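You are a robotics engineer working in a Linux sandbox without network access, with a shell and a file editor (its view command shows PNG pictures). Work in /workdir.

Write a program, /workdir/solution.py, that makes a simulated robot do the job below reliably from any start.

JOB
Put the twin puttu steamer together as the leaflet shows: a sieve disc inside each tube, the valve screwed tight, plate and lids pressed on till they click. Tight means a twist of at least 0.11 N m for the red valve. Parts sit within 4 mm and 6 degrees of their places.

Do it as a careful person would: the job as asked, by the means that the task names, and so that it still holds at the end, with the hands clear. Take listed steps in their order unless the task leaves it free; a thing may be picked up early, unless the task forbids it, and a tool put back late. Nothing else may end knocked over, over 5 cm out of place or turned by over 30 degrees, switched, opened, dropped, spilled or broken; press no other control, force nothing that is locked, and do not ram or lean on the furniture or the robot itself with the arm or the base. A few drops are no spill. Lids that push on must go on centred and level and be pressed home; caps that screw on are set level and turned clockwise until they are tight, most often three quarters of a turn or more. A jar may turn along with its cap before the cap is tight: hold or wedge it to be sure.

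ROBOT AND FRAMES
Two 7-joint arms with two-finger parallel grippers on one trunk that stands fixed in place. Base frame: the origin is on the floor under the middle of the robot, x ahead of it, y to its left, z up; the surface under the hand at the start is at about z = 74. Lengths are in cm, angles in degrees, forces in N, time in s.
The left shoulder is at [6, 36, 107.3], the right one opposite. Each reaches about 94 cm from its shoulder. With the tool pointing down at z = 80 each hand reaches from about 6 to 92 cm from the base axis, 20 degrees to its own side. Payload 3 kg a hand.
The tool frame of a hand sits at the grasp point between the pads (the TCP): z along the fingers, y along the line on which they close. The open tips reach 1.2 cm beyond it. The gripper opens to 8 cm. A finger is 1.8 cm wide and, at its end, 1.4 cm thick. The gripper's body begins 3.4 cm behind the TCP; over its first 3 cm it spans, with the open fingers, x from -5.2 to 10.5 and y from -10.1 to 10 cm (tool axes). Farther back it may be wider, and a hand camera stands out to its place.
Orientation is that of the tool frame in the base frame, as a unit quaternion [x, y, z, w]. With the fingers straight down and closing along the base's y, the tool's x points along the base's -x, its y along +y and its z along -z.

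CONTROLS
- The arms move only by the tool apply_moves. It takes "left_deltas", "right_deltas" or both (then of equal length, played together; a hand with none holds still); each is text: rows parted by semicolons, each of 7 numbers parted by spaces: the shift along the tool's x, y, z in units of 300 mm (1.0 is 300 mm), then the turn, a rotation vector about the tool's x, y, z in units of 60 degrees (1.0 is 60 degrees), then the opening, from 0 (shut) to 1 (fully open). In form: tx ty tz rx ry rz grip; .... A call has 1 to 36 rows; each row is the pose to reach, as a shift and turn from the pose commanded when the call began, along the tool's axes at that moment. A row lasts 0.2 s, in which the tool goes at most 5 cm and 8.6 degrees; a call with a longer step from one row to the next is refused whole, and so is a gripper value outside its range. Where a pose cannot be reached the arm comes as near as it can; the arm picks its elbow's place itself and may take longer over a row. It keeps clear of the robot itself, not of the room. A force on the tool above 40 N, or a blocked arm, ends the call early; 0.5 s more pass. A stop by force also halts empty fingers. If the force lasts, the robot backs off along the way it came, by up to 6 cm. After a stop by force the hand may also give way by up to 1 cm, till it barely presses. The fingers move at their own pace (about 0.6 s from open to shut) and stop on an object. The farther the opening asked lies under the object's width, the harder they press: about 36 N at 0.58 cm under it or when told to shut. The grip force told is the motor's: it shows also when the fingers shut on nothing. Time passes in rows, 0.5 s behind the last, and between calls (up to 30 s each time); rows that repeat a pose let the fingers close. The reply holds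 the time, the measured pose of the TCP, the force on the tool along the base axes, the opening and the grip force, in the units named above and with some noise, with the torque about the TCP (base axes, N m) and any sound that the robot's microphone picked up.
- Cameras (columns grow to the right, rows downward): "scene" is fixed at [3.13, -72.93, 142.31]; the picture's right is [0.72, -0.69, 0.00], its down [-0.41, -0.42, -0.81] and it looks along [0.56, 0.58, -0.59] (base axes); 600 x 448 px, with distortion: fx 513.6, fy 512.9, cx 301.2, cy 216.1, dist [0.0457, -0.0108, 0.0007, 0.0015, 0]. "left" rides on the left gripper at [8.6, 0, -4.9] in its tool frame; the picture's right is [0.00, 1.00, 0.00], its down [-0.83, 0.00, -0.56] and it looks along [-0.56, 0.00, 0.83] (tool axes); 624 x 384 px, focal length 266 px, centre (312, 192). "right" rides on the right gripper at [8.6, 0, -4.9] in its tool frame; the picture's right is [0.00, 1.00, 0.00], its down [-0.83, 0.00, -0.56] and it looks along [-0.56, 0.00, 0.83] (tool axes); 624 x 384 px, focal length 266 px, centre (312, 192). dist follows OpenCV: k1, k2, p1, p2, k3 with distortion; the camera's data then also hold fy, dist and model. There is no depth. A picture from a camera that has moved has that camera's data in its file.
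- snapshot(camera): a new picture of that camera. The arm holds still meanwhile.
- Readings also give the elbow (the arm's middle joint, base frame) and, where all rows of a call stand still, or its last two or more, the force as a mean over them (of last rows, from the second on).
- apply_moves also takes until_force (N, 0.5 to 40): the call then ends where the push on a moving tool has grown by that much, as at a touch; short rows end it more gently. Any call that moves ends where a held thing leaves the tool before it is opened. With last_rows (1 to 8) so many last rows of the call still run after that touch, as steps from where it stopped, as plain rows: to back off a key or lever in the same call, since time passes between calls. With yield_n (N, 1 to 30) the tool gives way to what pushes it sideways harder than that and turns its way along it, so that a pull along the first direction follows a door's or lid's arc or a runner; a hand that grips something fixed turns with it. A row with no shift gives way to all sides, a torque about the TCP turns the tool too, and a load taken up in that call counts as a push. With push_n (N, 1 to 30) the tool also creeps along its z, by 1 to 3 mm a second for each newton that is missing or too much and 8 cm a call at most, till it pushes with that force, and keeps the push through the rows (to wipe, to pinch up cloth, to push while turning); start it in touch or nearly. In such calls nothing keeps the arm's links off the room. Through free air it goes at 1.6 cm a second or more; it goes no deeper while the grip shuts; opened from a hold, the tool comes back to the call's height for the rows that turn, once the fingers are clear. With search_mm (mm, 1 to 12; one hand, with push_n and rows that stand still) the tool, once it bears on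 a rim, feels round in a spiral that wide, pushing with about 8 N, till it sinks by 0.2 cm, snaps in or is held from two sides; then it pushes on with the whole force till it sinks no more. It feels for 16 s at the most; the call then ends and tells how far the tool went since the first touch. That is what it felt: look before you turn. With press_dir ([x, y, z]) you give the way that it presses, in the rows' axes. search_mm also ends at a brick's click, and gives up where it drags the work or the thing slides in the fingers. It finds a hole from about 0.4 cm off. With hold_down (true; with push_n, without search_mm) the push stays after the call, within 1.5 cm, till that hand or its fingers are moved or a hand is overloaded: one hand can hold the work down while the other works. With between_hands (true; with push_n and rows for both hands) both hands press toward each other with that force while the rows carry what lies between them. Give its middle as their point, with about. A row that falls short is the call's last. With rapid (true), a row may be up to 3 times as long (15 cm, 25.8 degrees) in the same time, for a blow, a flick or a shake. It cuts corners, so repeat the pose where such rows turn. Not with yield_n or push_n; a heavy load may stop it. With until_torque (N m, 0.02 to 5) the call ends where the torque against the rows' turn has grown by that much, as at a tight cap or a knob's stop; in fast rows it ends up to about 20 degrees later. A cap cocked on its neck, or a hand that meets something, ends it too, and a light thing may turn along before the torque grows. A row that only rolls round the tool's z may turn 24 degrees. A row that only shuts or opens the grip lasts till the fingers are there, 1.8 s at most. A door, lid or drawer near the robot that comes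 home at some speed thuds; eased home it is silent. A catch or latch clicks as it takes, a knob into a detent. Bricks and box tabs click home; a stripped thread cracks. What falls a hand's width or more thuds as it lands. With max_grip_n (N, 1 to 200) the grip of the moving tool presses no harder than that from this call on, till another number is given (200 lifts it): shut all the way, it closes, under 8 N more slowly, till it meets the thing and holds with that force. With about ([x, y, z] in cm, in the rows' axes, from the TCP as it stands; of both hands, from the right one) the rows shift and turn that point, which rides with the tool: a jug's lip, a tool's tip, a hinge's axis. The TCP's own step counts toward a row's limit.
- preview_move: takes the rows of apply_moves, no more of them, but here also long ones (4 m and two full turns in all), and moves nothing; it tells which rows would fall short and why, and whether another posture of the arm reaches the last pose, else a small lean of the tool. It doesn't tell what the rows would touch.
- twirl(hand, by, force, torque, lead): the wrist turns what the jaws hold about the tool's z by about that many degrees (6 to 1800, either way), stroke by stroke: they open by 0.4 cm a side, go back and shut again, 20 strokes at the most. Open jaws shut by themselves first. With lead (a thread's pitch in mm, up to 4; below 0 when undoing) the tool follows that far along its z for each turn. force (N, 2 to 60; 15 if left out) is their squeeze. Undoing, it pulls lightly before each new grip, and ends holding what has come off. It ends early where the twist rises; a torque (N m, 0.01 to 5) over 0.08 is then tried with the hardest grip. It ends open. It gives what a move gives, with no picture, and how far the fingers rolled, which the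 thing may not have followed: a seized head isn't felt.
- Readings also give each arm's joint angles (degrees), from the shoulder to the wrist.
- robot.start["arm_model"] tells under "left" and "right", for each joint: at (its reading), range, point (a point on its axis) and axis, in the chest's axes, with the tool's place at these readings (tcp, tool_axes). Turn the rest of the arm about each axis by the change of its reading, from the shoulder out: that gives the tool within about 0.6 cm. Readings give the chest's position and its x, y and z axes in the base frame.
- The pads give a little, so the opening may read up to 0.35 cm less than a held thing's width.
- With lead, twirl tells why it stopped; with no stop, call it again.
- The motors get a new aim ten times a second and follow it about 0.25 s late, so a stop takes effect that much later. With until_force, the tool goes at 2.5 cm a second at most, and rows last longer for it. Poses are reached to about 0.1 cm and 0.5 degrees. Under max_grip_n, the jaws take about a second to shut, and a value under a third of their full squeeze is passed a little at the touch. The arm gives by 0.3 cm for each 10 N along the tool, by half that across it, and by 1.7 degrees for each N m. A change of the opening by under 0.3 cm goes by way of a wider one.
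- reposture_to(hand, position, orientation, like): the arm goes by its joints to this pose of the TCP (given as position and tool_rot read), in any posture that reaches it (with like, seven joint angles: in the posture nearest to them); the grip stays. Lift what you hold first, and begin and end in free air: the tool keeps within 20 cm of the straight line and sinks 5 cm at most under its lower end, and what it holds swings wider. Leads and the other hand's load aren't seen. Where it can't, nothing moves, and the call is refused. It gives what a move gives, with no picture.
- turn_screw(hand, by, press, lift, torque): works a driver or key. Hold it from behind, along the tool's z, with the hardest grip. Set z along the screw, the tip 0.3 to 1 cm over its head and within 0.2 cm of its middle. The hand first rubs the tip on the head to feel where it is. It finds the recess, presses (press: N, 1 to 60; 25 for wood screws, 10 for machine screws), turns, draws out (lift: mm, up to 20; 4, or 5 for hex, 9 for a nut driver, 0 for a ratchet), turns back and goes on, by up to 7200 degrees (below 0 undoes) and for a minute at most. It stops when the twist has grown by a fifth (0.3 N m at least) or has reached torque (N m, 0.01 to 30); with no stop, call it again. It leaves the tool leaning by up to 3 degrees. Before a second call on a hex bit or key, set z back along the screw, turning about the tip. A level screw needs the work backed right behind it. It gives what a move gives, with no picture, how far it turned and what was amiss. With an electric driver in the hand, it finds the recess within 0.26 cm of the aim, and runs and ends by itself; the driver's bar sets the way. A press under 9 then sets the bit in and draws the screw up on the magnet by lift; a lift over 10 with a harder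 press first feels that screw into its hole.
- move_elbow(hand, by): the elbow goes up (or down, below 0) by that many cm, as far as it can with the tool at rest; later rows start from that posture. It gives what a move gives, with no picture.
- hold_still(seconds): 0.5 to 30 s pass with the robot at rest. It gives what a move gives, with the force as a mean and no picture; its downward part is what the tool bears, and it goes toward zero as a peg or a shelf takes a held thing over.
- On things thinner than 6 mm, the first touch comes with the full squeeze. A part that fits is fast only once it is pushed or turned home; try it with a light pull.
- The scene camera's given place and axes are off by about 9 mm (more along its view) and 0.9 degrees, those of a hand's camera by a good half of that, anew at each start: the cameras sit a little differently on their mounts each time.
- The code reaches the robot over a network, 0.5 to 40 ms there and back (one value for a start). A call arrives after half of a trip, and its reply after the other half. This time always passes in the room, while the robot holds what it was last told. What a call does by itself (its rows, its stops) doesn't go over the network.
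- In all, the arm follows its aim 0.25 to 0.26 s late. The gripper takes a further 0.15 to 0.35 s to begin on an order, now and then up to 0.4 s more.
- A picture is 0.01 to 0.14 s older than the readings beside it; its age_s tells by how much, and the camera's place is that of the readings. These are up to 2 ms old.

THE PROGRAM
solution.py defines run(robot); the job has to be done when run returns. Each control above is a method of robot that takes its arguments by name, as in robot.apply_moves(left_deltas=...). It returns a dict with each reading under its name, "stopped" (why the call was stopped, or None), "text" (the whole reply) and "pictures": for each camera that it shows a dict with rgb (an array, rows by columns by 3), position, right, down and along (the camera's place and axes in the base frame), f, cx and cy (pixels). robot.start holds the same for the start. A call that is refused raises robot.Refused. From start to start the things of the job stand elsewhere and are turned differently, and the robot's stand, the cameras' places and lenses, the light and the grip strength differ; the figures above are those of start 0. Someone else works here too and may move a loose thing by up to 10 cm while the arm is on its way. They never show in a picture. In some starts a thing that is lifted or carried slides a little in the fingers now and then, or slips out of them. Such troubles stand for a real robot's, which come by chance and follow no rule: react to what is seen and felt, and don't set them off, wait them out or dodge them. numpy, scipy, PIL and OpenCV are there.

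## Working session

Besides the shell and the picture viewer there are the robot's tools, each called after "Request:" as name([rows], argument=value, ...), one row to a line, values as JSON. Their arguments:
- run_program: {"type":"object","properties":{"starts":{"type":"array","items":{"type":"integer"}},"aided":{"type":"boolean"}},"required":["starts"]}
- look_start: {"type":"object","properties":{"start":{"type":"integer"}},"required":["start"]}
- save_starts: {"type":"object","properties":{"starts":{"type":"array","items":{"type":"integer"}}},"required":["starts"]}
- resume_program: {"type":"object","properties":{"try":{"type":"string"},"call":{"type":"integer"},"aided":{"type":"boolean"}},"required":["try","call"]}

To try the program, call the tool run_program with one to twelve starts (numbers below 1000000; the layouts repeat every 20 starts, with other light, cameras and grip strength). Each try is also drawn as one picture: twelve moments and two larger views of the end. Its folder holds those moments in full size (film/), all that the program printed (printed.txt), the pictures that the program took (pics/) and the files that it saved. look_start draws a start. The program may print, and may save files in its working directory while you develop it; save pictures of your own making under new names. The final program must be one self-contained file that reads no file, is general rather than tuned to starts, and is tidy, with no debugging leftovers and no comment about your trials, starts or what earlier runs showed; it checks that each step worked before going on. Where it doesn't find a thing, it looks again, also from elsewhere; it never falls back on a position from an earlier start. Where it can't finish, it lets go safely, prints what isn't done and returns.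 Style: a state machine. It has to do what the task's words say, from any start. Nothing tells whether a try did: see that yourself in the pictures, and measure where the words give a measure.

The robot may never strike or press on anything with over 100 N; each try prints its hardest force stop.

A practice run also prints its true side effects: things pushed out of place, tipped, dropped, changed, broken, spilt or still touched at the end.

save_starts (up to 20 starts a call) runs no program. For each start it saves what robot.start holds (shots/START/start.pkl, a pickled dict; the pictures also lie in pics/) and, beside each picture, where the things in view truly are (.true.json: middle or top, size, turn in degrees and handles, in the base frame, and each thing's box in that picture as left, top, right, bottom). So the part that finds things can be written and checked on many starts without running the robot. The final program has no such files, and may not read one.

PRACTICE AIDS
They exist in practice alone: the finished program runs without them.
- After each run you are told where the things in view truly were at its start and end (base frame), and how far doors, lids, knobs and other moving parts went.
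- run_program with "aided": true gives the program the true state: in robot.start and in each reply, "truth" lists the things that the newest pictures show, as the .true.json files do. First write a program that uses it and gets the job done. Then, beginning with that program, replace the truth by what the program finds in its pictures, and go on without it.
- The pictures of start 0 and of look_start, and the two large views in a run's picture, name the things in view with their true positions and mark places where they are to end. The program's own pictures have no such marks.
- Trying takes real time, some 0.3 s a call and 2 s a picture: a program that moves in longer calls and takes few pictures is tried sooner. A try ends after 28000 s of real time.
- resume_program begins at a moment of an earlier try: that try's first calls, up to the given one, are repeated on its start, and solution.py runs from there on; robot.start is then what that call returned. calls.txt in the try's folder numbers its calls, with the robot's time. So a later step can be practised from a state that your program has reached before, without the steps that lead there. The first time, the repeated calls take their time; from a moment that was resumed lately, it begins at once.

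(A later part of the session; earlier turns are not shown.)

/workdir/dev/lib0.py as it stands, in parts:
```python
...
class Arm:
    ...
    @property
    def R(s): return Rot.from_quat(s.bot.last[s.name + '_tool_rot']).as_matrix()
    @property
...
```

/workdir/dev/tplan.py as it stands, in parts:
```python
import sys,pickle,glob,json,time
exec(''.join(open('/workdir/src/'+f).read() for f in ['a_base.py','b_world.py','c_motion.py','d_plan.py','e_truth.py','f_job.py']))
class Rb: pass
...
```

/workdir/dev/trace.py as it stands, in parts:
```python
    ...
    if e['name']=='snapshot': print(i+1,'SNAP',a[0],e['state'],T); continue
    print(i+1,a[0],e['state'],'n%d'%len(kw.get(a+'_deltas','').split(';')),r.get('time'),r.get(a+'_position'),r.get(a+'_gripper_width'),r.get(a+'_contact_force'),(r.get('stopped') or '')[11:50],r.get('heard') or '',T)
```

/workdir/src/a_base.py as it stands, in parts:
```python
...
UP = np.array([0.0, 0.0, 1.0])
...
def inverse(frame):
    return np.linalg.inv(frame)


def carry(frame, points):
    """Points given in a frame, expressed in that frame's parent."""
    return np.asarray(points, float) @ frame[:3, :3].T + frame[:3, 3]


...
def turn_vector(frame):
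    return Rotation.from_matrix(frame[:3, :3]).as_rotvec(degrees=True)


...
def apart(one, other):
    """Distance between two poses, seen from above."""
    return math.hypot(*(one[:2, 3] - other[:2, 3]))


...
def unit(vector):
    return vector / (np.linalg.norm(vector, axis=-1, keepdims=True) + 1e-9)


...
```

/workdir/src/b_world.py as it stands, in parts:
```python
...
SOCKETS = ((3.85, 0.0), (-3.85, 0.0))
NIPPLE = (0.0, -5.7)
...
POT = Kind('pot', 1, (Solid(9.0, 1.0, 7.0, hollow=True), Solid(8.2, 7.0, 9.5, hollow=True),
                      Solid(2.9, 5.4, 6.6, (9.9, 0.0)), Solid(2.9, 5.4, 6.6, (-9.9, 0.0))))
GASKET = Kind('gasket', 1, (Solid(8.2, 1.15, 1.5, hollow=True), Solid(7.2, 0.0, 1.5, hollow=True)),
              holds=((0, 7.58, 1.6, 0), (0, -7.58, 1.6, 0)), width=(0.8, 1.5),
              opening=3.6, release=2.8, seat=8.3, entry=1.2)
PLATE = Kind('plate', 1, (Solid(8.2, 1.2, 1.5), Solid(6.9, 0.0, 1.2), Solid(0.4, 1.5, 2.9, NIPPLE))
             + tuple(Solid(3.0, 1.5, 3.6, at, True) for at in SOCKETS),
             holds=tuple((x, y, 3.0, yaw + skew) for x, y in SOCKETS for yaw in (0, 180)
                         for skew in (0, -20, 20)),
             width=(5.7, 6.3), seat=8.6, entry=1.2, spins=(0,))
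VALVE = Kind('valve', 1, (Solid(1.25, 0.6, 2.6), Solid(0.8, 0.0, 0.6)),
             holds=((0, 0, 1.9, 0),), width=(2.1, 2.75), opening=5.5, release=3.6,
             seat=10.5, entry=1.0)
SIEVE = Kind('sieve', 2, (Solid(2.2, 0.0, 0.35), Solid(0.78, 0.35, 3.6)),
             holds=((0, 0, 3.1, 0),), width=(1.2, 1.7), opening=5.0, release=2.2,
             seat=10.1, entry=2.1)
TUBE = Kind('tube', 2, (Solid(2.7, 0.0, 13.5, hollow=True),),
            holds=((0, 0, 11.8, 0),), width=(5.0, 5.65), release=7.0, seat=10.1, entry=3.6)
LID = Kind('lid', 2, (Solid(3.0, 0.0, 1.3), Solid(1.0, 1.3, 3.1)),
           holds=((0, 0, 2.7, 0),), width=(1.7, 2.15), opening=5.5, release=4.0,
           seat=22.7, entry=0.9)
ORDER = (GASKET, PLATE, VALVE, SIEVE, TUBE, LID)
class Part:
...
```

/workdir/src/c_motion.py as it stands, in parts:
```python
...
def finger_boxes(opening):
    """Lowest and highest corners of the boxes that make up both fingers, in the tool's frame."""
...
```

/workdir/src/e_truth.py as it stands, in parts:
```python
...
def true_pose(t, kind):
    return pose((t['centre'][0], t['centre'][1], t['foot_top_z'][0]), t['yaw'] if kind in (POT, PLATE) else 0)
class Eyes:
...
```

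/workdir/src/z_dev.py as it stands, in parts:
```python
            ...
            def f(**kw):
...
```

View /workdir/view/m.png

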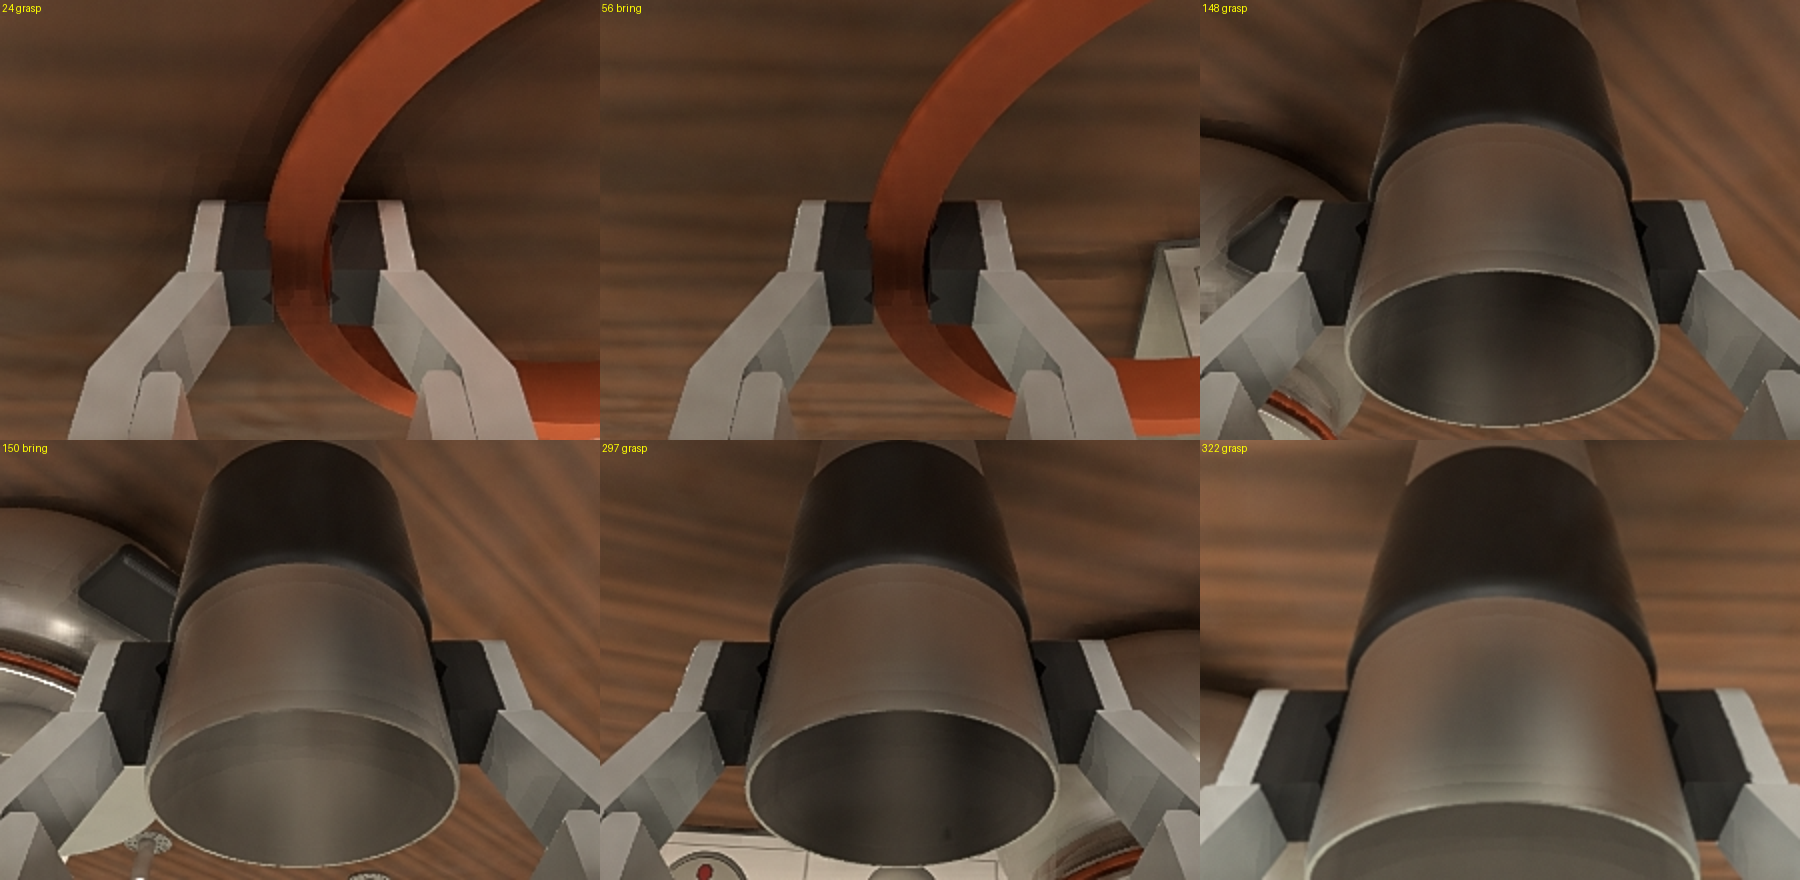

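```bash
cd /workdir; cat > dev/data.py <<'E'
import pickle,glob,numpy as np,cv2
from PIL import Image
NAMES = {'pot': 'puttu pot', 'gasket': 'orange gasket', 'sieve': 'sieve disc', 'tube': 'puttu tube', 'plate': 'socket plate', 'valve': 'red valve', 'lid': 'tube lid'}
def shots(run):
    """list of dict(pic, cam, state, truth, w, index, e) for a run folder"""
    d=glob.glob(f'/workdir/runs/{run}')[0]; L=pickle.load(open(d+'/log.pkl','rb')); out=[]
    if 'tag' in L[0]: return [dict(pic=l['pic'],cam=l['cam'],state=l['tag'],truth=l['truth'],w=l['w'],index=i,e=None) for i,l in enumerate(L)]
    fs=sorted((f for f in glob.glob(d+'/pics/*.png') if '/000_' not in f),key=lambda f:int(f.split('/')[-1].split('_')[0])); w={'left':8,'right':8}; k=0
    for i,e in enumerate(L):
        for a in w: w[a]=e['r'].get(a+'_gripper_width',w[a])
        if e['name']=='snapshot':
            c=e['kw']['camera']; out.append(dict(pic=dict(e['cam'],rgb=np.array(Image.open(fs[k]).convert('RGB'))),cam=c,state=e['state'],truth=e['r'].get('truth'),w=w[c],index=i+1,e=e)); k+=1
    return out
def alltruth(S):
    T=[]
    for s in S: T+=[t for t in s['truth'] if not any(u['name']==t['name'] and np.linalg.norm(np.subtract(u['centre'],t['centre']))<2 for u in T)]
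    return T
E
python3 - <<'E'
exec(open('/workdir/dev/data.py').read())
def proj(p,P):
    d=np.array(P)-p['position']; z=d@p['along']; return np.c_[d@p['right']/z*p['f']+p['cx'],d@p['down']/z*p['f']+p['cy']]
def feat(c):
    c=np.asarray(c,float)+4; return np.c_[np.log(c.sum(1)/3),np.log(c[:,0]/c[:,1]),np.log(c[:,1]/c[:,2])]
rel={}
for run in sorted(glob.glob('/workdir/runs/014_*')):
    S=shots(run.split('/')[-1]); T=alltruth(S); o=run[-7:]
    for cam in('left','right'):
        G=np.array([(x,y,74) for x in range(35,78,2) for y in range(-55,56,2)]); cs=[];fi=[]
        for s in S[:6]:
            if s['cam']!=cam: continue
            uv=proj(s['pic'],G).astype(int); ok=(uv>0).all(1)&(uv[:,0]<623)&(uv[:,1]<270); cs.append(np.median(feat(s['pic']['rgb'][uv[ok,1],uv[ok,0]]),0))
            fi.append(np.median(feat(s['pic']['rgb'][355:370,70:85].reshape(-1,3)),0))
        tab=np.mean(cs,0); o+=' | tab %s sd%.2f fin %s'%(np.round(tab,2),np.std(np.array(cs)[:,0]),np.round(np.mean(fi,0),2))
        for s in S[:14]:
            if s['cam']!=cam: continue
            for t in T:
                c=np.array(t['centre']); a=np.radians(np.arange(0,360,30)); ring=lambda r,z:np.c_[c[0]+r*np.cos(a),c[1]+r*np.sin(a),0*a+z]
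                y=np.radians(t['yaw'])
                P={'red valve':ring(.3,75.8),'orange gasket':ring(7.6,75.5),'socket plate':ring(6.5,75.5),'sieve disc':ring(1.3,74.4),'tube lid':ring(2,75.3),'puttu tube':ring(.3,82.3),'puttu pot':np.array([[c[0]+k*10.8*np.cos(y),c[1]+k*10.8*np.sin(y),80.5] for k in(1,-1)]),'leaflet':ring(3,88)}[t['name']]
                uv=proj(s['pic'],P).astype(int); ok=(uv>0).all(1)&(uv[:,0]<623)&(uv[:,1]<270)
                if ok.all(): rel.setdefault(t['name'],[]).append(np.median(feat(s['pic']['rgb'][uv[:,1],uv[:,0]]),0)-tab)
            uv=proj(s['pic'],G).astype(int); ok=(uv>0).all(1)&(uv[:,0]<623)&(uv[:,1]<270)&np.all([np.hypot(*(G[:,:2]-t['centre'][:2]).T)>16 for t in T],0)
            rel.setdefault('table',[]).extend(feat(s['pic']['rgb'][uv[ok,1],uv[ok,0]])-tab)
    print(o)
np.set_printoptions(suppress=True)
for k,v in rel.items(): print(k,len(v),[np.round(np.percentile(np.array(v)[:,j],[3,15,50,85,97]),2).tolist() for j in range(3)])
E
```

```text
_start0 | tab [4.48 0.26 0.21] sd0.01 fin [5.32 0.   0.03] | tab [4.3  0.25 0.21] sd0.05 fin [ 5.13 -0.01  0.01]
_start1 | tab [4.59 0.29 0.21] sd0.03 fin [4.78 0.02 0.02] | tab [4.5  0.3  0.21] sd0.03 fin [5.5  0.01 0.01]
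start13 | tab [4.4  0.28 0.26] sd0.02 fin [5.21 0.05 0.12] | tab [4.38 0.29 0.26] sd0.02 fin [5.23 0.01 0.05]
start17 | tab [4.67 0.25 0.22] sd0.02 fin [5.36 0.01 0.03] | tab [4.45 0.33 0.28] sd0.05 fin [4.95 0.14 0.19]
start19 | tab [4.67 0.34 0.33] sd0.04 fin [4.99 0.19 0.26] | tab [4.56 0.32 0.32] sd0.04 fin [5.23 0.04 0.11]
_start2 | tab [4.72 0.3  0.26] sd0.03 fin [5.5  0.01 0.03] | tab [4.76 0.33 0.26] sd0.04 fin [5.54 0.01 0.02]
_start3 | tab [4.59 0.27 0.2 ] sd0.01 fin [5.38 0.01 0.02] | tab [4.39 0.32 0.25] sd0.04 fin [4.67 0.06 0.14]
_start4 | tab [4.67 0.27 0.21] sd0.02 fin [5.38 0.06 0.11] | tab [4.49 0.33 0.26] sd0.08 fin [4.97 0.03 0.12]
_start5 | tab [4.75 0.35 0.3 ] sd0.03 fin [5.44 0.05 0.08] | tab [4.79 0.37 0.3 ] sd0.01 fin [5.32 0.09 0.1 ]
_start6 | tab [4.52 0.29 0.28] sd0.03 fin [5.45 0.03 0.09] | tab [4.72 0.28 0.27] sd0.05 fin [5.56 0.   0.  ]
_start7 | tab [4.81 0.26 0.26] sd0.03 fin [5.54 0.   0.04] | tab [4.61 0.38 0.33] sd0.06 fin [5.48 0.06 0.1 ]
_start9 | tab [4.71 0.26 0.19] sd0.05 fin [ 5.36 -0.    0.05] | tab [4.71 0.29 0.2 ] sd0.05 fin [5.14 0.03 0.07]
sieve disc 155 [[-0.1, 0.07, 0.29, 0.47, 0.86], [-0.27, -0.24, -0.23, -0.2, -0.18], [-0.2, -0.15, -0.13, -0.11, -0.07]]
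socket plate 49 [[0.33, 0.37, 0.51, 0.71, 0.87], [-0.27, -0.25, -0.24, -0.23, -0.21], [-0.21, -0.17, -0.15, -0.11, -0.1]]
red valve 92 [[-0.39, -0.13, 0.11, 0.26, 0.46], [-0.23, 0.52, 0.75, 0.87, 1.03], [-0.15, -0.13, -0.07, -0.02, 0.07]]
table 10974 [[-0.25, -0.14, 0.0, 0.16, 0.31], [-0.11, -0.03, 0.02, 0.05, 0.08], [-0.12, -0.04, 0.02, 0.08, 0.11]]
puttu pot 118 [[-0.62, -0.53, -0.36, 0.05, 0.25], [-0.27, -0.25, -0.24, -0.23, -0.21], [-0.2, -0.18, -0.16, -0.14, -0.12]]
orange gasket 29 [[-0.33, -0.13, 0.2, 0.29, 0.34], [0.18, 0.26, 0.38, 0.41, 0.44], [0.13, 0.15, 0.21, 0.26, 0.28]]
puttu tube 111 [[-1.6, -1.13, -0.19, 0.03, 0.15], [-0.19, -0.17, -0.11, -0.02, 0.01], [-0.16, -0.11, -0.07, -0.0, 0.07]]
tube lid 107 [[-0.05, 0.24, 0.52, 0.75, 0.84], [-0.29, -0.26, -0.25, -0.23, -0.21], [-0.21, -0.19, -0.16, -0.13, -0.11]]
```

```bash
cd /workdir/src && cat > e_edges.py <<'E'
# ------------------------------------------------------------------ edges in pictures

# An edge's colour says how its inner side differs from its outer one, as weights for the
# differences of log brightness, log red/green and log green/blue.
COLOURS = {'grey': (0, -6.5, 0), 'dark': (-2.5, 0, 0), 'red': (0, 3.0, -1.5), 'orange': (0, 3.0, 1.5),
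           'brass': (0, 0, 3.5), 'any': (0, 0, 0), 'line': (0, 0, 0)}

# A ring is the corner between a flat face (looking up, 1, or down, -1) and a round wall (an
# inner wall has a negative radius).  It shows with its face, with its wall, or as an outline.
Ring = namedtuple('Ring', 'radius z face shows colour at', defaults=((0.0, 0.0),))
Flanks = namedtuple('Flanks', 'radius low high colour at', defaults=((0.0, 0.0),))
Straight = namedtuple('Straight', 'start end inward colour')


def outline(radius, low, high, colour, at=(0.0, 0.0)):
    return [Ring(radius, high, 1, 'outline', colour, at), Ring(radius, low, -1, 'outline', colour, at),
            Flanks(radius, low, high, colour, at)]


def handle_edges(side):
    return [Straight((side * 12.1, -1.7, 6.3), (side * 12.1, 1.7, 6.3), (-side, 0, 0), 'grey')] + [
        Straight((side * 9.2, y, 6.3), (side * 11.6, y, 6.3), (0, -y, 0), 'grey') for y in (-2.35, 2.35)]


EDGES = {
    POT: [Ring(8.2, 9.5, 1, 'face', 'grey'), Ring(-7.5, 9.5, 1, 'face', 'any'), *handle_edges(1), *handle_edges(-1)],
    GASKET: [Ring(8.2, 1.5, 1, 'outline', 'orange'), Ring(8.2, 1.15, -1, 'outline', 'orange'),
             Ring(-6.95, 1.5, 1, 'outline', 'orange'), Ring(-6.95, 0.0, -1, 'outline', 'orange')],
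    PLATE: [Ring(8.2, 1.5, 1, 'face', 'grey'), *outline(0.4, 1.5, 2.9, 'brass', NIPPLE)]
    + [edge for at in SOCKETS for edge in (Ring(2.95, 3.6, 1, 'face', 'line', at), Flanks(0.4, 1.5, 2.4, 'brass', at))],
    VALVE: outline(1.22, 0.6, 2.6, 'red'),
    SIEVE: [Ring(2.2, 0.35, 1, 'face', 'grey'), Ring(0.75, 3.5, 1, 'face', 'grey'), Flanks(0.78, 0.5, 3.4, 'any')],
    TUBE: [Ring(2.66, 13.5, 1, 'face', 'line'), Ring(2.8, 10.3, 1, 'wall', 'dark'), Ring(2.8, 6.3, -1, 'wall', 'dark'),
           Flanks(2.8, 6.3, 10.3, 'dark')],
    LID: [Ring(2.9, 1.25, 1, 'face', 'grey'), *outline(1.0, 1.4, 3.1, 'dark')],
}

Samples = namedtuple('Samples', 'points normals weights line plain')


class Camera:
    """A hand's camera: where it is said to sit on the tool, and how far off that is."""

    def __init__(self, picture, tool):
        self.mount = inverse(tool) @ self.stated(picture)
        self.error = np.eye(4)

    @staticmethod
    def stated(picture):
        frame = pose(picture['position'])
        frame[:3, :3] = Rotation.from_matrix(np.column_stack([picture[k] for k in ('right', 'down', 'along')])).as_matrix()
        return frame


class View:
    """One picture of a hand's camera."""

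    def __init__(self, picture, camera, opening):
        self.camera, self.opening = camera, opening
        self.stated = camera.stated(picture)
        self.tool = self.stated @ inverse(camera.mount)
        self.focal, self.centre = picture['f'], np.array([picture['cx'], picture['cy']]) - 0.5
        self.size = np.array(picture['rgb'].shape[1::-1])
        self.rgb = picture['rgb'].astype(np.float32)
        self.blurred = {}

    @property
    def pose(self):
        return self.stated @ self.camera.error

    def image(self, blur):
        """Planes: the root of red, green and blue, then log brightness, log red/green and log green/blue."""
        if blur not in self.blurred:
            rgb = cv2.GaussianBlur(self.rgb, (0, 0), blur) + 6
            red, green, blue = np.log(rgb).transpose(2, 0, 1)
            self.blurred[blur] = np.sqrt(rgb), np.dstack([np.log(rgb.mean(axis=2)), red - green, green - blue])
        return self.blurred[blur]

    def pixels(self, points):
        local = carry(inverse(self.pose), points)
        return local[..., :2] / np.maximum(local[..., 2:], 0.1) * self.focal + self.centre

    def inside(self, pixels):
        return ((pixels > 3) & (pixels < self.size - 4)).all(axis=-1)

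    def behind_fingers(self, points):
        frame = inverse(self.tool)
        start, eye = carry(frame, points)[..., None, :], carry(frame, self.pose[:3, 3])
        low, high = (np.array(corners) for corners in zip(*finger_boxes(self.opening)))
        ray = eye - start + 1e-9
        one, other = (low - 0.12 - start) / ray, (high + 0.12 - start) / ray
        enter, leave = np.minimum(one, other).max(axis=-1), np.maximum(one, other).min(axis=-1)
        return (np.maximum(enter, 0) < np.minimum(leave, 1)).any(axis=-1)

    def hidden(self, points, parts):
        """Which points the parts hide."""
        hidden = np.zeros(len(points), bool)
        for part in parts:
            frame = inverse(part.pose)
            local, eye = carry(frame, points), carry(frame, self.pose[:3, 3])
            ray = eye - local + 1e-9
            near = 0.2 / np.linalg.norm(ray, axis=1)
            for solid in part.kind.solids:
                flat = local[:, :2] - solid.at
                a, b = (ray[:, :2] ** 2).sum(axis=1), (flat * ray[:, :2]).sum(axis=1)
                root = b * b - a * ((flat ** 2).sum(axis=1) - (solid.radius - 0.08) ** 2)
                walls = (-b + np.sqrt(np.maximum(root, 0)) * np.array([[-1], [1]])) / a
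                ends = np.sort((np.array([[solid.low + 0.08], [solid.high - 0.08]]) - local[:, 2]) / ray[:, 2], axis=0)
                first, last = np.maximum(ends[0], near), np.minimum(ends[1], 1)
                if solid.hollow:
                    hidden |= (root > 0) & ((walls > first) & (walls < last)).any(axis=0)
                else:
                    hidden |= (root > 0) & (np.maximum(first, walls[0]) < np.minimum(last, walls[1]))
        return hidden

    def trace(self, edge, eye, spacing):
        """Points, tangents and inward directions along an edge, in its part's frame."""
        if isinstance(edge, Straight):
            start, end = np.array(edge.start, float), np.array(edge.end, float)
            points = np.linspace(start, end, 2 + int(np.linalg.norm(end - start) / spacing))
            return points, unit(end - start) + 0 * points, unit(np.array(edge.inward, float)) + 0 * points
        centre = np.array([*edge.at, 0.0])
        if isinstance(edge, Flanks):
            away = np.hypot(*(eye - centre)[:2])
            heights = np.linspace(edge.low, edge.high, 3 + int((edge.high - edge.low) / spacing))[1:-1]
            if away < edge.radius + 0.25 * abs(eye[2] - edge.high):
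                heights = heights[:0]
            turn = math.atan2(*(eye - centre)[1::-1]) + np.repeat([-1, 1], len(heights)) * math.acos(min(edge.radius / away, 1))
            out = np.column_stack([np.cos(turn), np.sin(turn), 0 * turn])
            return centre + edge.radius * out + np.outer(np.tile(heights, 2), UP), UP + 0 * out, -out
        turn = np.linspace(0, 2 * math.pi, int(np.clip(6.3 * abs(edge.radius) / spacing, 12, 120)), endpoint=False)
        out = np.column_stack([np.cos(turn), np.sin(turn), 0 * turn])
        points = centre + abs(edge.radius) * out + edge.z * UP
        wall, face = out * np.sign(edge.radius), edge.face * UP + 0 * out
        sees_wall, sees_face = (((eye - points) * normal).sum(axis=1) > 0 for normal in (wall, face))
        shown, inward = {'face': (sees_face, -wall), 'wall': (sees_wall, -face),
                         'outline': (sees_wall ^ sees_face, -wall - face)}[edge.shows]
        return points[shown], np.cross(UP, out)[shown], inward[shown]

    def samples(self, part, others=(), spacing=3.0):
        """The points on a part's edges that this picture should show, some pixels apart."""
        eye = carry(inverse(part.pose), self.pose[:3, 3])
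        edges = EDGES[part.kind]
        traces = [self.trace(edge, eye, spacing * np.linalg.norm(eye) / self.focal) for edge in edges]
        points, tangents, inward = (np.vstack(column) for column in zip(*traces))
        colours = np.array([edge.colour for edge, trace in zip(edges, traces) for _ in trace[0]])
        here, ahead, within = (self.pixels(carry(part.pose, points + 0.02 * step)) for step in (0, tangents, inward))
        normals = unit((ahead - here)[:, ::-1] * (1, -1))
        normals *= np.sign(((within - here) * normals).sum(axis=1, keepdims=True))
        points = carry(part.pose, points)
        keep = ~self.hidden(points, [part, *others])
        weights = np.array([COLOURS[colour] for colour in colours]).reshape(-1, 3)
        return Samples(points[keep], normals[keep], weights[keep], (colours == 'line')[keep],
                       ~weights.any(axis=1)[keep])

    def respond(self, pixels, samples, blur=0.6):
        """How much the picture looks like each sample's edge at these pixels (rows of them): 0 to 1."""
        roots, logs = self.image(blur)

        def at(image, offset):
            place = (pixels + offset * samples.normals).astype(np.float32)
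            return cv2.remap(image, place, None, cv2.INTER_LINEAR, borderMode=cv2.BORDER_REPLICATE)
        reach = 0.5 + blur
        strength = np.linalg.norm(at(roots, reach) - at(roots, -reach), axis=-1)
        inner, outer = at(logs, 2 * reach), at(logs, -2 * reach)
        if samples.line.any():
            middle = at(roots, 0).mean(axis=-1)
            one, other = (middle - at(roots, side * 1.5 * reach).mean(axis=-1) for side in (1, -1))
            strength = np.where(samples.line, np.maximum(0, one + other + np.minimum(one, other)), strength)
        match = np.clip(((inner - outer) * samples.weights).sum(axis=-1), 0, 1)
        return strength ** 2 / (strength ** 2 + 1.0), np.where(samples.plain, 0.8, 0.25 + 0.75 * match), strength


def scores(views, parts, shifts, others=(), coarse=0.0):
    """How well the parts' edges show in the views, for each shift of the parts: 0 to 1."""
    total, count = np.zeros(len(shifts)), np.zeros(len(shifts))
    for view, part in itertools.product(views, parts):
        distance = np.linalg.norm(view.pose[:3, 3] - part.pose[:3, 3])
        blur = next(blur for blur in (0.6, 1.2, 2.2, 4.0) if blur == 4.0 or blur > 0.33 * coarse * view.focal / distance)
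        samples = view.samples(part, [other for other in (*parts, *others) if other is not part], 2.5 + 2 * blur)
        points = samples.points + shifts[:, None]
        pixels = view.pixels(points)
        shown = view.inside(pixels) & ~view.behind_fingers(samples.points + shifts.mean(axis=0))
        if shown.any():
            clear, match, _ = view.respond(pixels, samples, blur)
            total += (clear * match * shown).sum(axis=1)
            count += shown.sum(axis=1)
    return total / (count + 6)


def grid(reach, step):
    line = np.arange(-round(reach / step), round(reach / step) + 1) * step
    return np.array([(x, y, 0.0) for x in line for y in line if math.hypot(x, y) < reach + step / 2])


def matches(view, part, others, window):
    """The part's edge points, each with how far off along its normal the picture has it, and a weight."""
    samples = view.samples(part, others)
    pixels = view.pixels(samples.points)
    shown = view.inside(pixels) & ~view.behind_fingers(samples.points)
    if not shown.any():
        return np.zeros((0, 3)), np.zeros((0, 2)), np.zeros(0), np.zeros(0)
    offsets = np.arange(-window - 0.5, window + 0.6, 0.5)
    clear, match, strength = view.respond(pixels + offsets[:, None, None] * samples.normals, samples)
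    peak = (strength[1:-1] >= strength[:-2]) & (strength[1:-1] > strength[2:])
    merit = peak * (clear * match * np.sqrt(strength) * np.exp(-0.5 * (offsets[:, None] / window) ** 2))[1:-1]
    best, column = merit.argmax(axis=0) + 1, np.arange(len(pixels))
    before, top, after = (strength[best + k, column] for k in (-1, 0, 1))
    offset = offsets[best] + 0.25 * np.clip((after - before) / np.maximum(2 * top - before - after, 1e-6), -1, 1)
    weight = (clear * match)[best, column] * peak.any(axis=0)
    return samples.points[shown], samples.normals[shown], offset[shown], weight[shown]


def nudge(step):
    """The small motion with these three shifts and three turns (radians)."""
    frame = pose(step[:3])
    frame[:3, :3] = Rotation.from_rotvec(step[3:]).as_matrix()
    return frame


Body = namedtuple('Body', 'parts axes freedom')
SLIDES, TURNS, ANYHOW = (3, 3, 0, 0, 0, 0), (3, 3, 0, 0, 0, 20), (3, 3, 1, 15, 15, 0)


def fit(views, bodies, others=(), cameras=(), windows=(4, 3, 2, 1.5, 1.5)):
    """Move bodies (and correct cameras) till their edges lie on those in the views.

    A body is a group of parts that move as one.  Its freedom says how far it may be off along
    and about its axes.  Returns the share of the edges that were found.
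    """
    spread = np.array([body.freedom for body in bodies] + [(0.5, 0.5, 0.5, 0.6, 0.6, 0.6)] * len(cameras), float)
    spread[:, 3:] = np.radians(spread[:, 3:])
    stiffness = 1 / np.maximum(spread.ravel(), 1e-7) ** 2
    moved = np.zeros(spread.shape)
    for k, camera in enumerate(cameras, len(bodies)):
        moved[k] = [*camera.error[:3, 3], *np.radians(turn_vector(camera.error))]
    everything = [part for body in bodies for part in body.parts] + list(others)
    for window in windows:
        rows, offsets, weights = [], [], []
        for view, (k, body) in itertools.product(views, enumerate(bodies)):
            for part in body.parts:
                around = [other for other in everything if other is not part and apart(other.pose, part.pose) < 22]
                points, normals, offset, weight = matches(view, part, around, window)
                local = carry(inverse(view.pose), points)
                pull = np.column_stack([normals, -(normals * local[:, :2]).sum(axis=1) / local[:, 2]]) * view.focal / local[:, 2:]
                along = pull @ view.pose[:3, :3].T @ body.axes[:3, :3]
                row = np.zeros((len(points), *spread.shape))
                row[:, k] = np.hstack([along, np.cross(carry(inverse(body.axes), points), along)])
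                if view.camera in cameras:
                    row[:, len(bodies) + cameras.index(view.camera)] = -np.hstack([pull, np.cross(local, pull)])
                rows.append(row.reshape(-1, spread.size))
                offsets.append(offset)
                weights.append(weight)
        rows, offsets, weights = np.vstack(rows), np.hstack(offsets), np.hstack(weights)
        step = np.zeros(spread.size)
        for tolerance in (window, 0.6 * window, 0.4 * window, 0.35 * window):
            trust = weights / (1 + ((offsets - rows @ step) / tolerance) ** 2)
            step = np.linalg.solve(rows.T @ (rows * trust[:, None]) + np.diag(stiffness),
                                   rows.T @ (trust * offsets) - stiffness * moved.ravel())
        moved += step.reshape(spread.shape)
        for body, part_step in zip(bodies, step.reshape(spread.shape)):
            for part in body.parts:
                part.pose = body.axes @ nudge(part_step) @ inverse(body.axes) @ part.pose
        for camera, camera_step in zip(cameras, step.reshape(spread.shape)[len(bodies):]):
            camera.error = camera.error @ nudge(camera_step)
    return float((weights * (np.abs(offsets - rows @ step) < 1.0)).sum() / (len(weights) + 6))


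E
cat > ../dev/vis.py <<'E'
exec(''.join(open('/workdir/src/'+f).read() for f in ['a_base.py','b_world.py','c_motion.py','d_plan.py','e_edges.py']))
exec(open('/workdir/dev/data.py').read())
import time,sys,os
np.set_printoptions(suppress=True,linewidth=200)
KINDS={k.name:k for k in (POT,)+ORDER}; BYT={NAMES[k]:v for k,v in KINDS.items()}
def cameras_of(start):
    d=pickle.load(open(f'/workdir/shots/{start%20}/start.pkl','rb')); out={}
    for a in('left','right'):
        t=pose(d[a+'_position']); t[:3,:3]=Rotation.from_quat(d[a+'_tool_rot']).as_matrix(); out[a]=Camera(d['pictures'][a],t)
    return out
def tpart(t):
    return Part(BYT[t['name']],pose((*t['centre'][:2],t['foot_top_z'][0]),t['yaw']))
def draw(view,parts,others=(),scale=3,crop=None,label=''):
    im=cv2.resize(view.rgb.astype(np.uint8),None,fx=scale,fy=scale,interpolation=cv2.INTER_CUBIC)
    for p in parts:
        P,N,O,W=matches(view,p,[o for o in list(parts)+list(others) if o is not p],1.5); uv=view.pixels(P)
        for q,w,o in zip(uv,W,O): cv2.circle(im,tuple(np.round(((q+.5)*scale-.5)*16).astype(int)),16,(0,255,0) if w>.4 and abs(o)<1 else (255,0,255),-1,cv2.LINE_AA,4)
    if crop is not None:
        c=np.clip(view.pixels(np.array(crop[0])),np.array(crop[1:])/2,view.size-np.array(crop[1:])/2); x,y=((c-np.array(crop[1:])/2)*scale).astype(int); im=im[y:y+int(crop[2]*scale),x:x+int(crop[1]*scale)].copy()
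    cv2.putText(im,label,(3,14),0,.5,(255,255,0),1); return im
def sheet(ims,cols,name='m'):
    H=max(i.shape[0] for i in ims);W=max(i.shape[1] for i in ims); o=np.zeros((H*((len(ims)+cols-1)//cols),W*cols,3),np.uint8)
    for k,i in enumerate(ims): o[H*(k//cols):H*(k//cols)+i.shape[0],W*(k%cols):W*(k%cols)+i.shape[1]]=i
    Image.fromarray(o).save(f'/workdir/view/{name}.png')
E
cat > ../dev/t1.py <<'E'
exec(open('/workdir/dev/vis.py').read())
res={}
for st in (0,1,2,3,4,5,6,7,9,13,17,19):
    S=shots(f'014_start{st}')[:14]; C=cameras_of(st); V=[View(s['pic'],C[s['cam']],s['w']) for s in S]
    T=[t for t in alltruth(S) if t['name'] in BYT]; P=[tpart(t) for t in T]; t0=time.time()
    big=[p for p in P if p.kind in (POT,GASKET,PLATE)]
    B=lambda ps:[Body([p],p.pose.copy(),TURNS if p.kind in(POT,PLATE) else SLIDES) for p in ps]
    fit(V,B(big),[p for p in P if p not in big],list(C.values()),(10,8,6,4,3,2))
    q=fit(V,B(P),[],list(C.values()),(3,2,1.5,1.5))
    print(st,'%.1fs q%.2f'%(time.time()-t0,q),*[np.round(np.r_[c.error[:3,3],turn_vector(c.error)],2) for c in C.values()],'err',np.round([apart(p.pose,tpart(t).pose) for p,t in zip(P,T)],2))
    res[st]=({k:c.error for k,c in C.items()},[(p.kind.name,p.pose) for p in P])
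    if st==5: sheet([draw(V[i],P,scale=1.5) for i in (4,7,8,11)],2)
pickle.dump(res,open('/workdir/dev/cal014.pkl','wb'))
E
cd ..; python3 dev/t1.py
```

```text
0 4.0s q0.68 [ 0.26 -0.01 -0.25  0.07  0.35  0.21] [-0.1   0.38 -0.54 -0.14 -0.16 -0.37] err [0.03 0.08 0.05 0.05 0.06 0.17 0.05 0.05 0.11 0.19]
1 3.7s q0.68 [ 0.59  0.25 -0.35 -0.01 -0.19 -0.14] [-0.01  0.18  0.53 -0.12  0.23  0.06] err [0.05 0.12 0.09 0.08 0.04 0.16 0.01 0.07 0.17 0.24]
2 4.1s q0.64 [ 0.42 -0.09 -0.46 -0.04 -0.03  0.1 ] [ 0.48  0.06  0.26 -0.18  0.03  0.03] err [0.06 0.1  0.07 0.14 0.08 0.18 0.04 0.07 0.16 0.13]
3 4.1s q0.68 [ 0.22  0.14  0.11 -0.01 -0.48  0.17] [-0.37 -0.16  0.29 -0.42 -0.24  1.  ] err [0.05 0.08 0.05 0.09 0.03 0.16 0.05 0.03 0.07 0.06]
4 4.0s q0.71 [-0.31 -0.35  0.63 -0.51 -0.42  0.08] [-0.7   0.18  0.41 -0.28 -0.2   0.37] err [0.03 0.04 0.06 0.02 0.05 0.11 0.04 0.05 0.11 0.04]
5 4.1s q0.70 [ 0.31  0.29  0.06 -0.57 -0.46 -0.57] [ 0.85 -0.05  0.48  0.38  0.49 -0.37] err [0.06 0.03 0.09 0.12 0.11 0.16 0.11 0.13 0.11 0.05]
6 3.1s q0.66 [-0.11 -0.07 -0.3  -0.1  -0.4  -0.06] [-0.06  0.28  0.41  0.24 -0.2   0.1 ] err [0.08 0.06 0.06 0.09 0.06 0.2  0.01 0.03 0.06 0.08]
7 3.2s q0.71 [ 0.19 -0.46 -0.43  0.36 -0.13 -0.1 ] [ 0.26  0.26 -0.76 -0.37 -0.12 -0.2 ] err [0.04 0.04 0.08 0.14 0.1  0.1  0.16 0.07 0.07 0.07]
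9 2.6s q0.67 [-0.3   0.16  0.2   0.21  0.09 -0.17] [-0.28  0.44 -0.86  0.11  0.28  0.9 ] err [0.04 0.01 0.03 0.09 0.06 0.07 0.06 0.04 0.05 0.08]
13 3.3s q0.68 [-0.73 -0.04  0.08  0.48 -0.3   0.1 ] [-0.    0.42 -0.31 -0.17 -0.07  0.11] err [0.05 0.04 0.05 0.07 0.02 0.22 0.1  0.03 0.06 0.04]
17 3.2s q0.71 [ 0.11 -0.14 -0.23  0.05 -0.09  0.45] [ 0.11 -0.34  0.57  0.46 -0.29  0.46] err [0.06 0.05 0.03 0.03 0.06 0.08 0.08 0.06 0.07 0.09]
19 2.7s q0.69 [ 0.3  -0.23 -0.11 -0.07 -1.06  0.08] [-0.05  0.15  1.02 -0.11 -0.19 -0.01] err [0.03 0.08 0.07 0.11 0.02 0.12 0.1  0.11 0.03 0.12]
```

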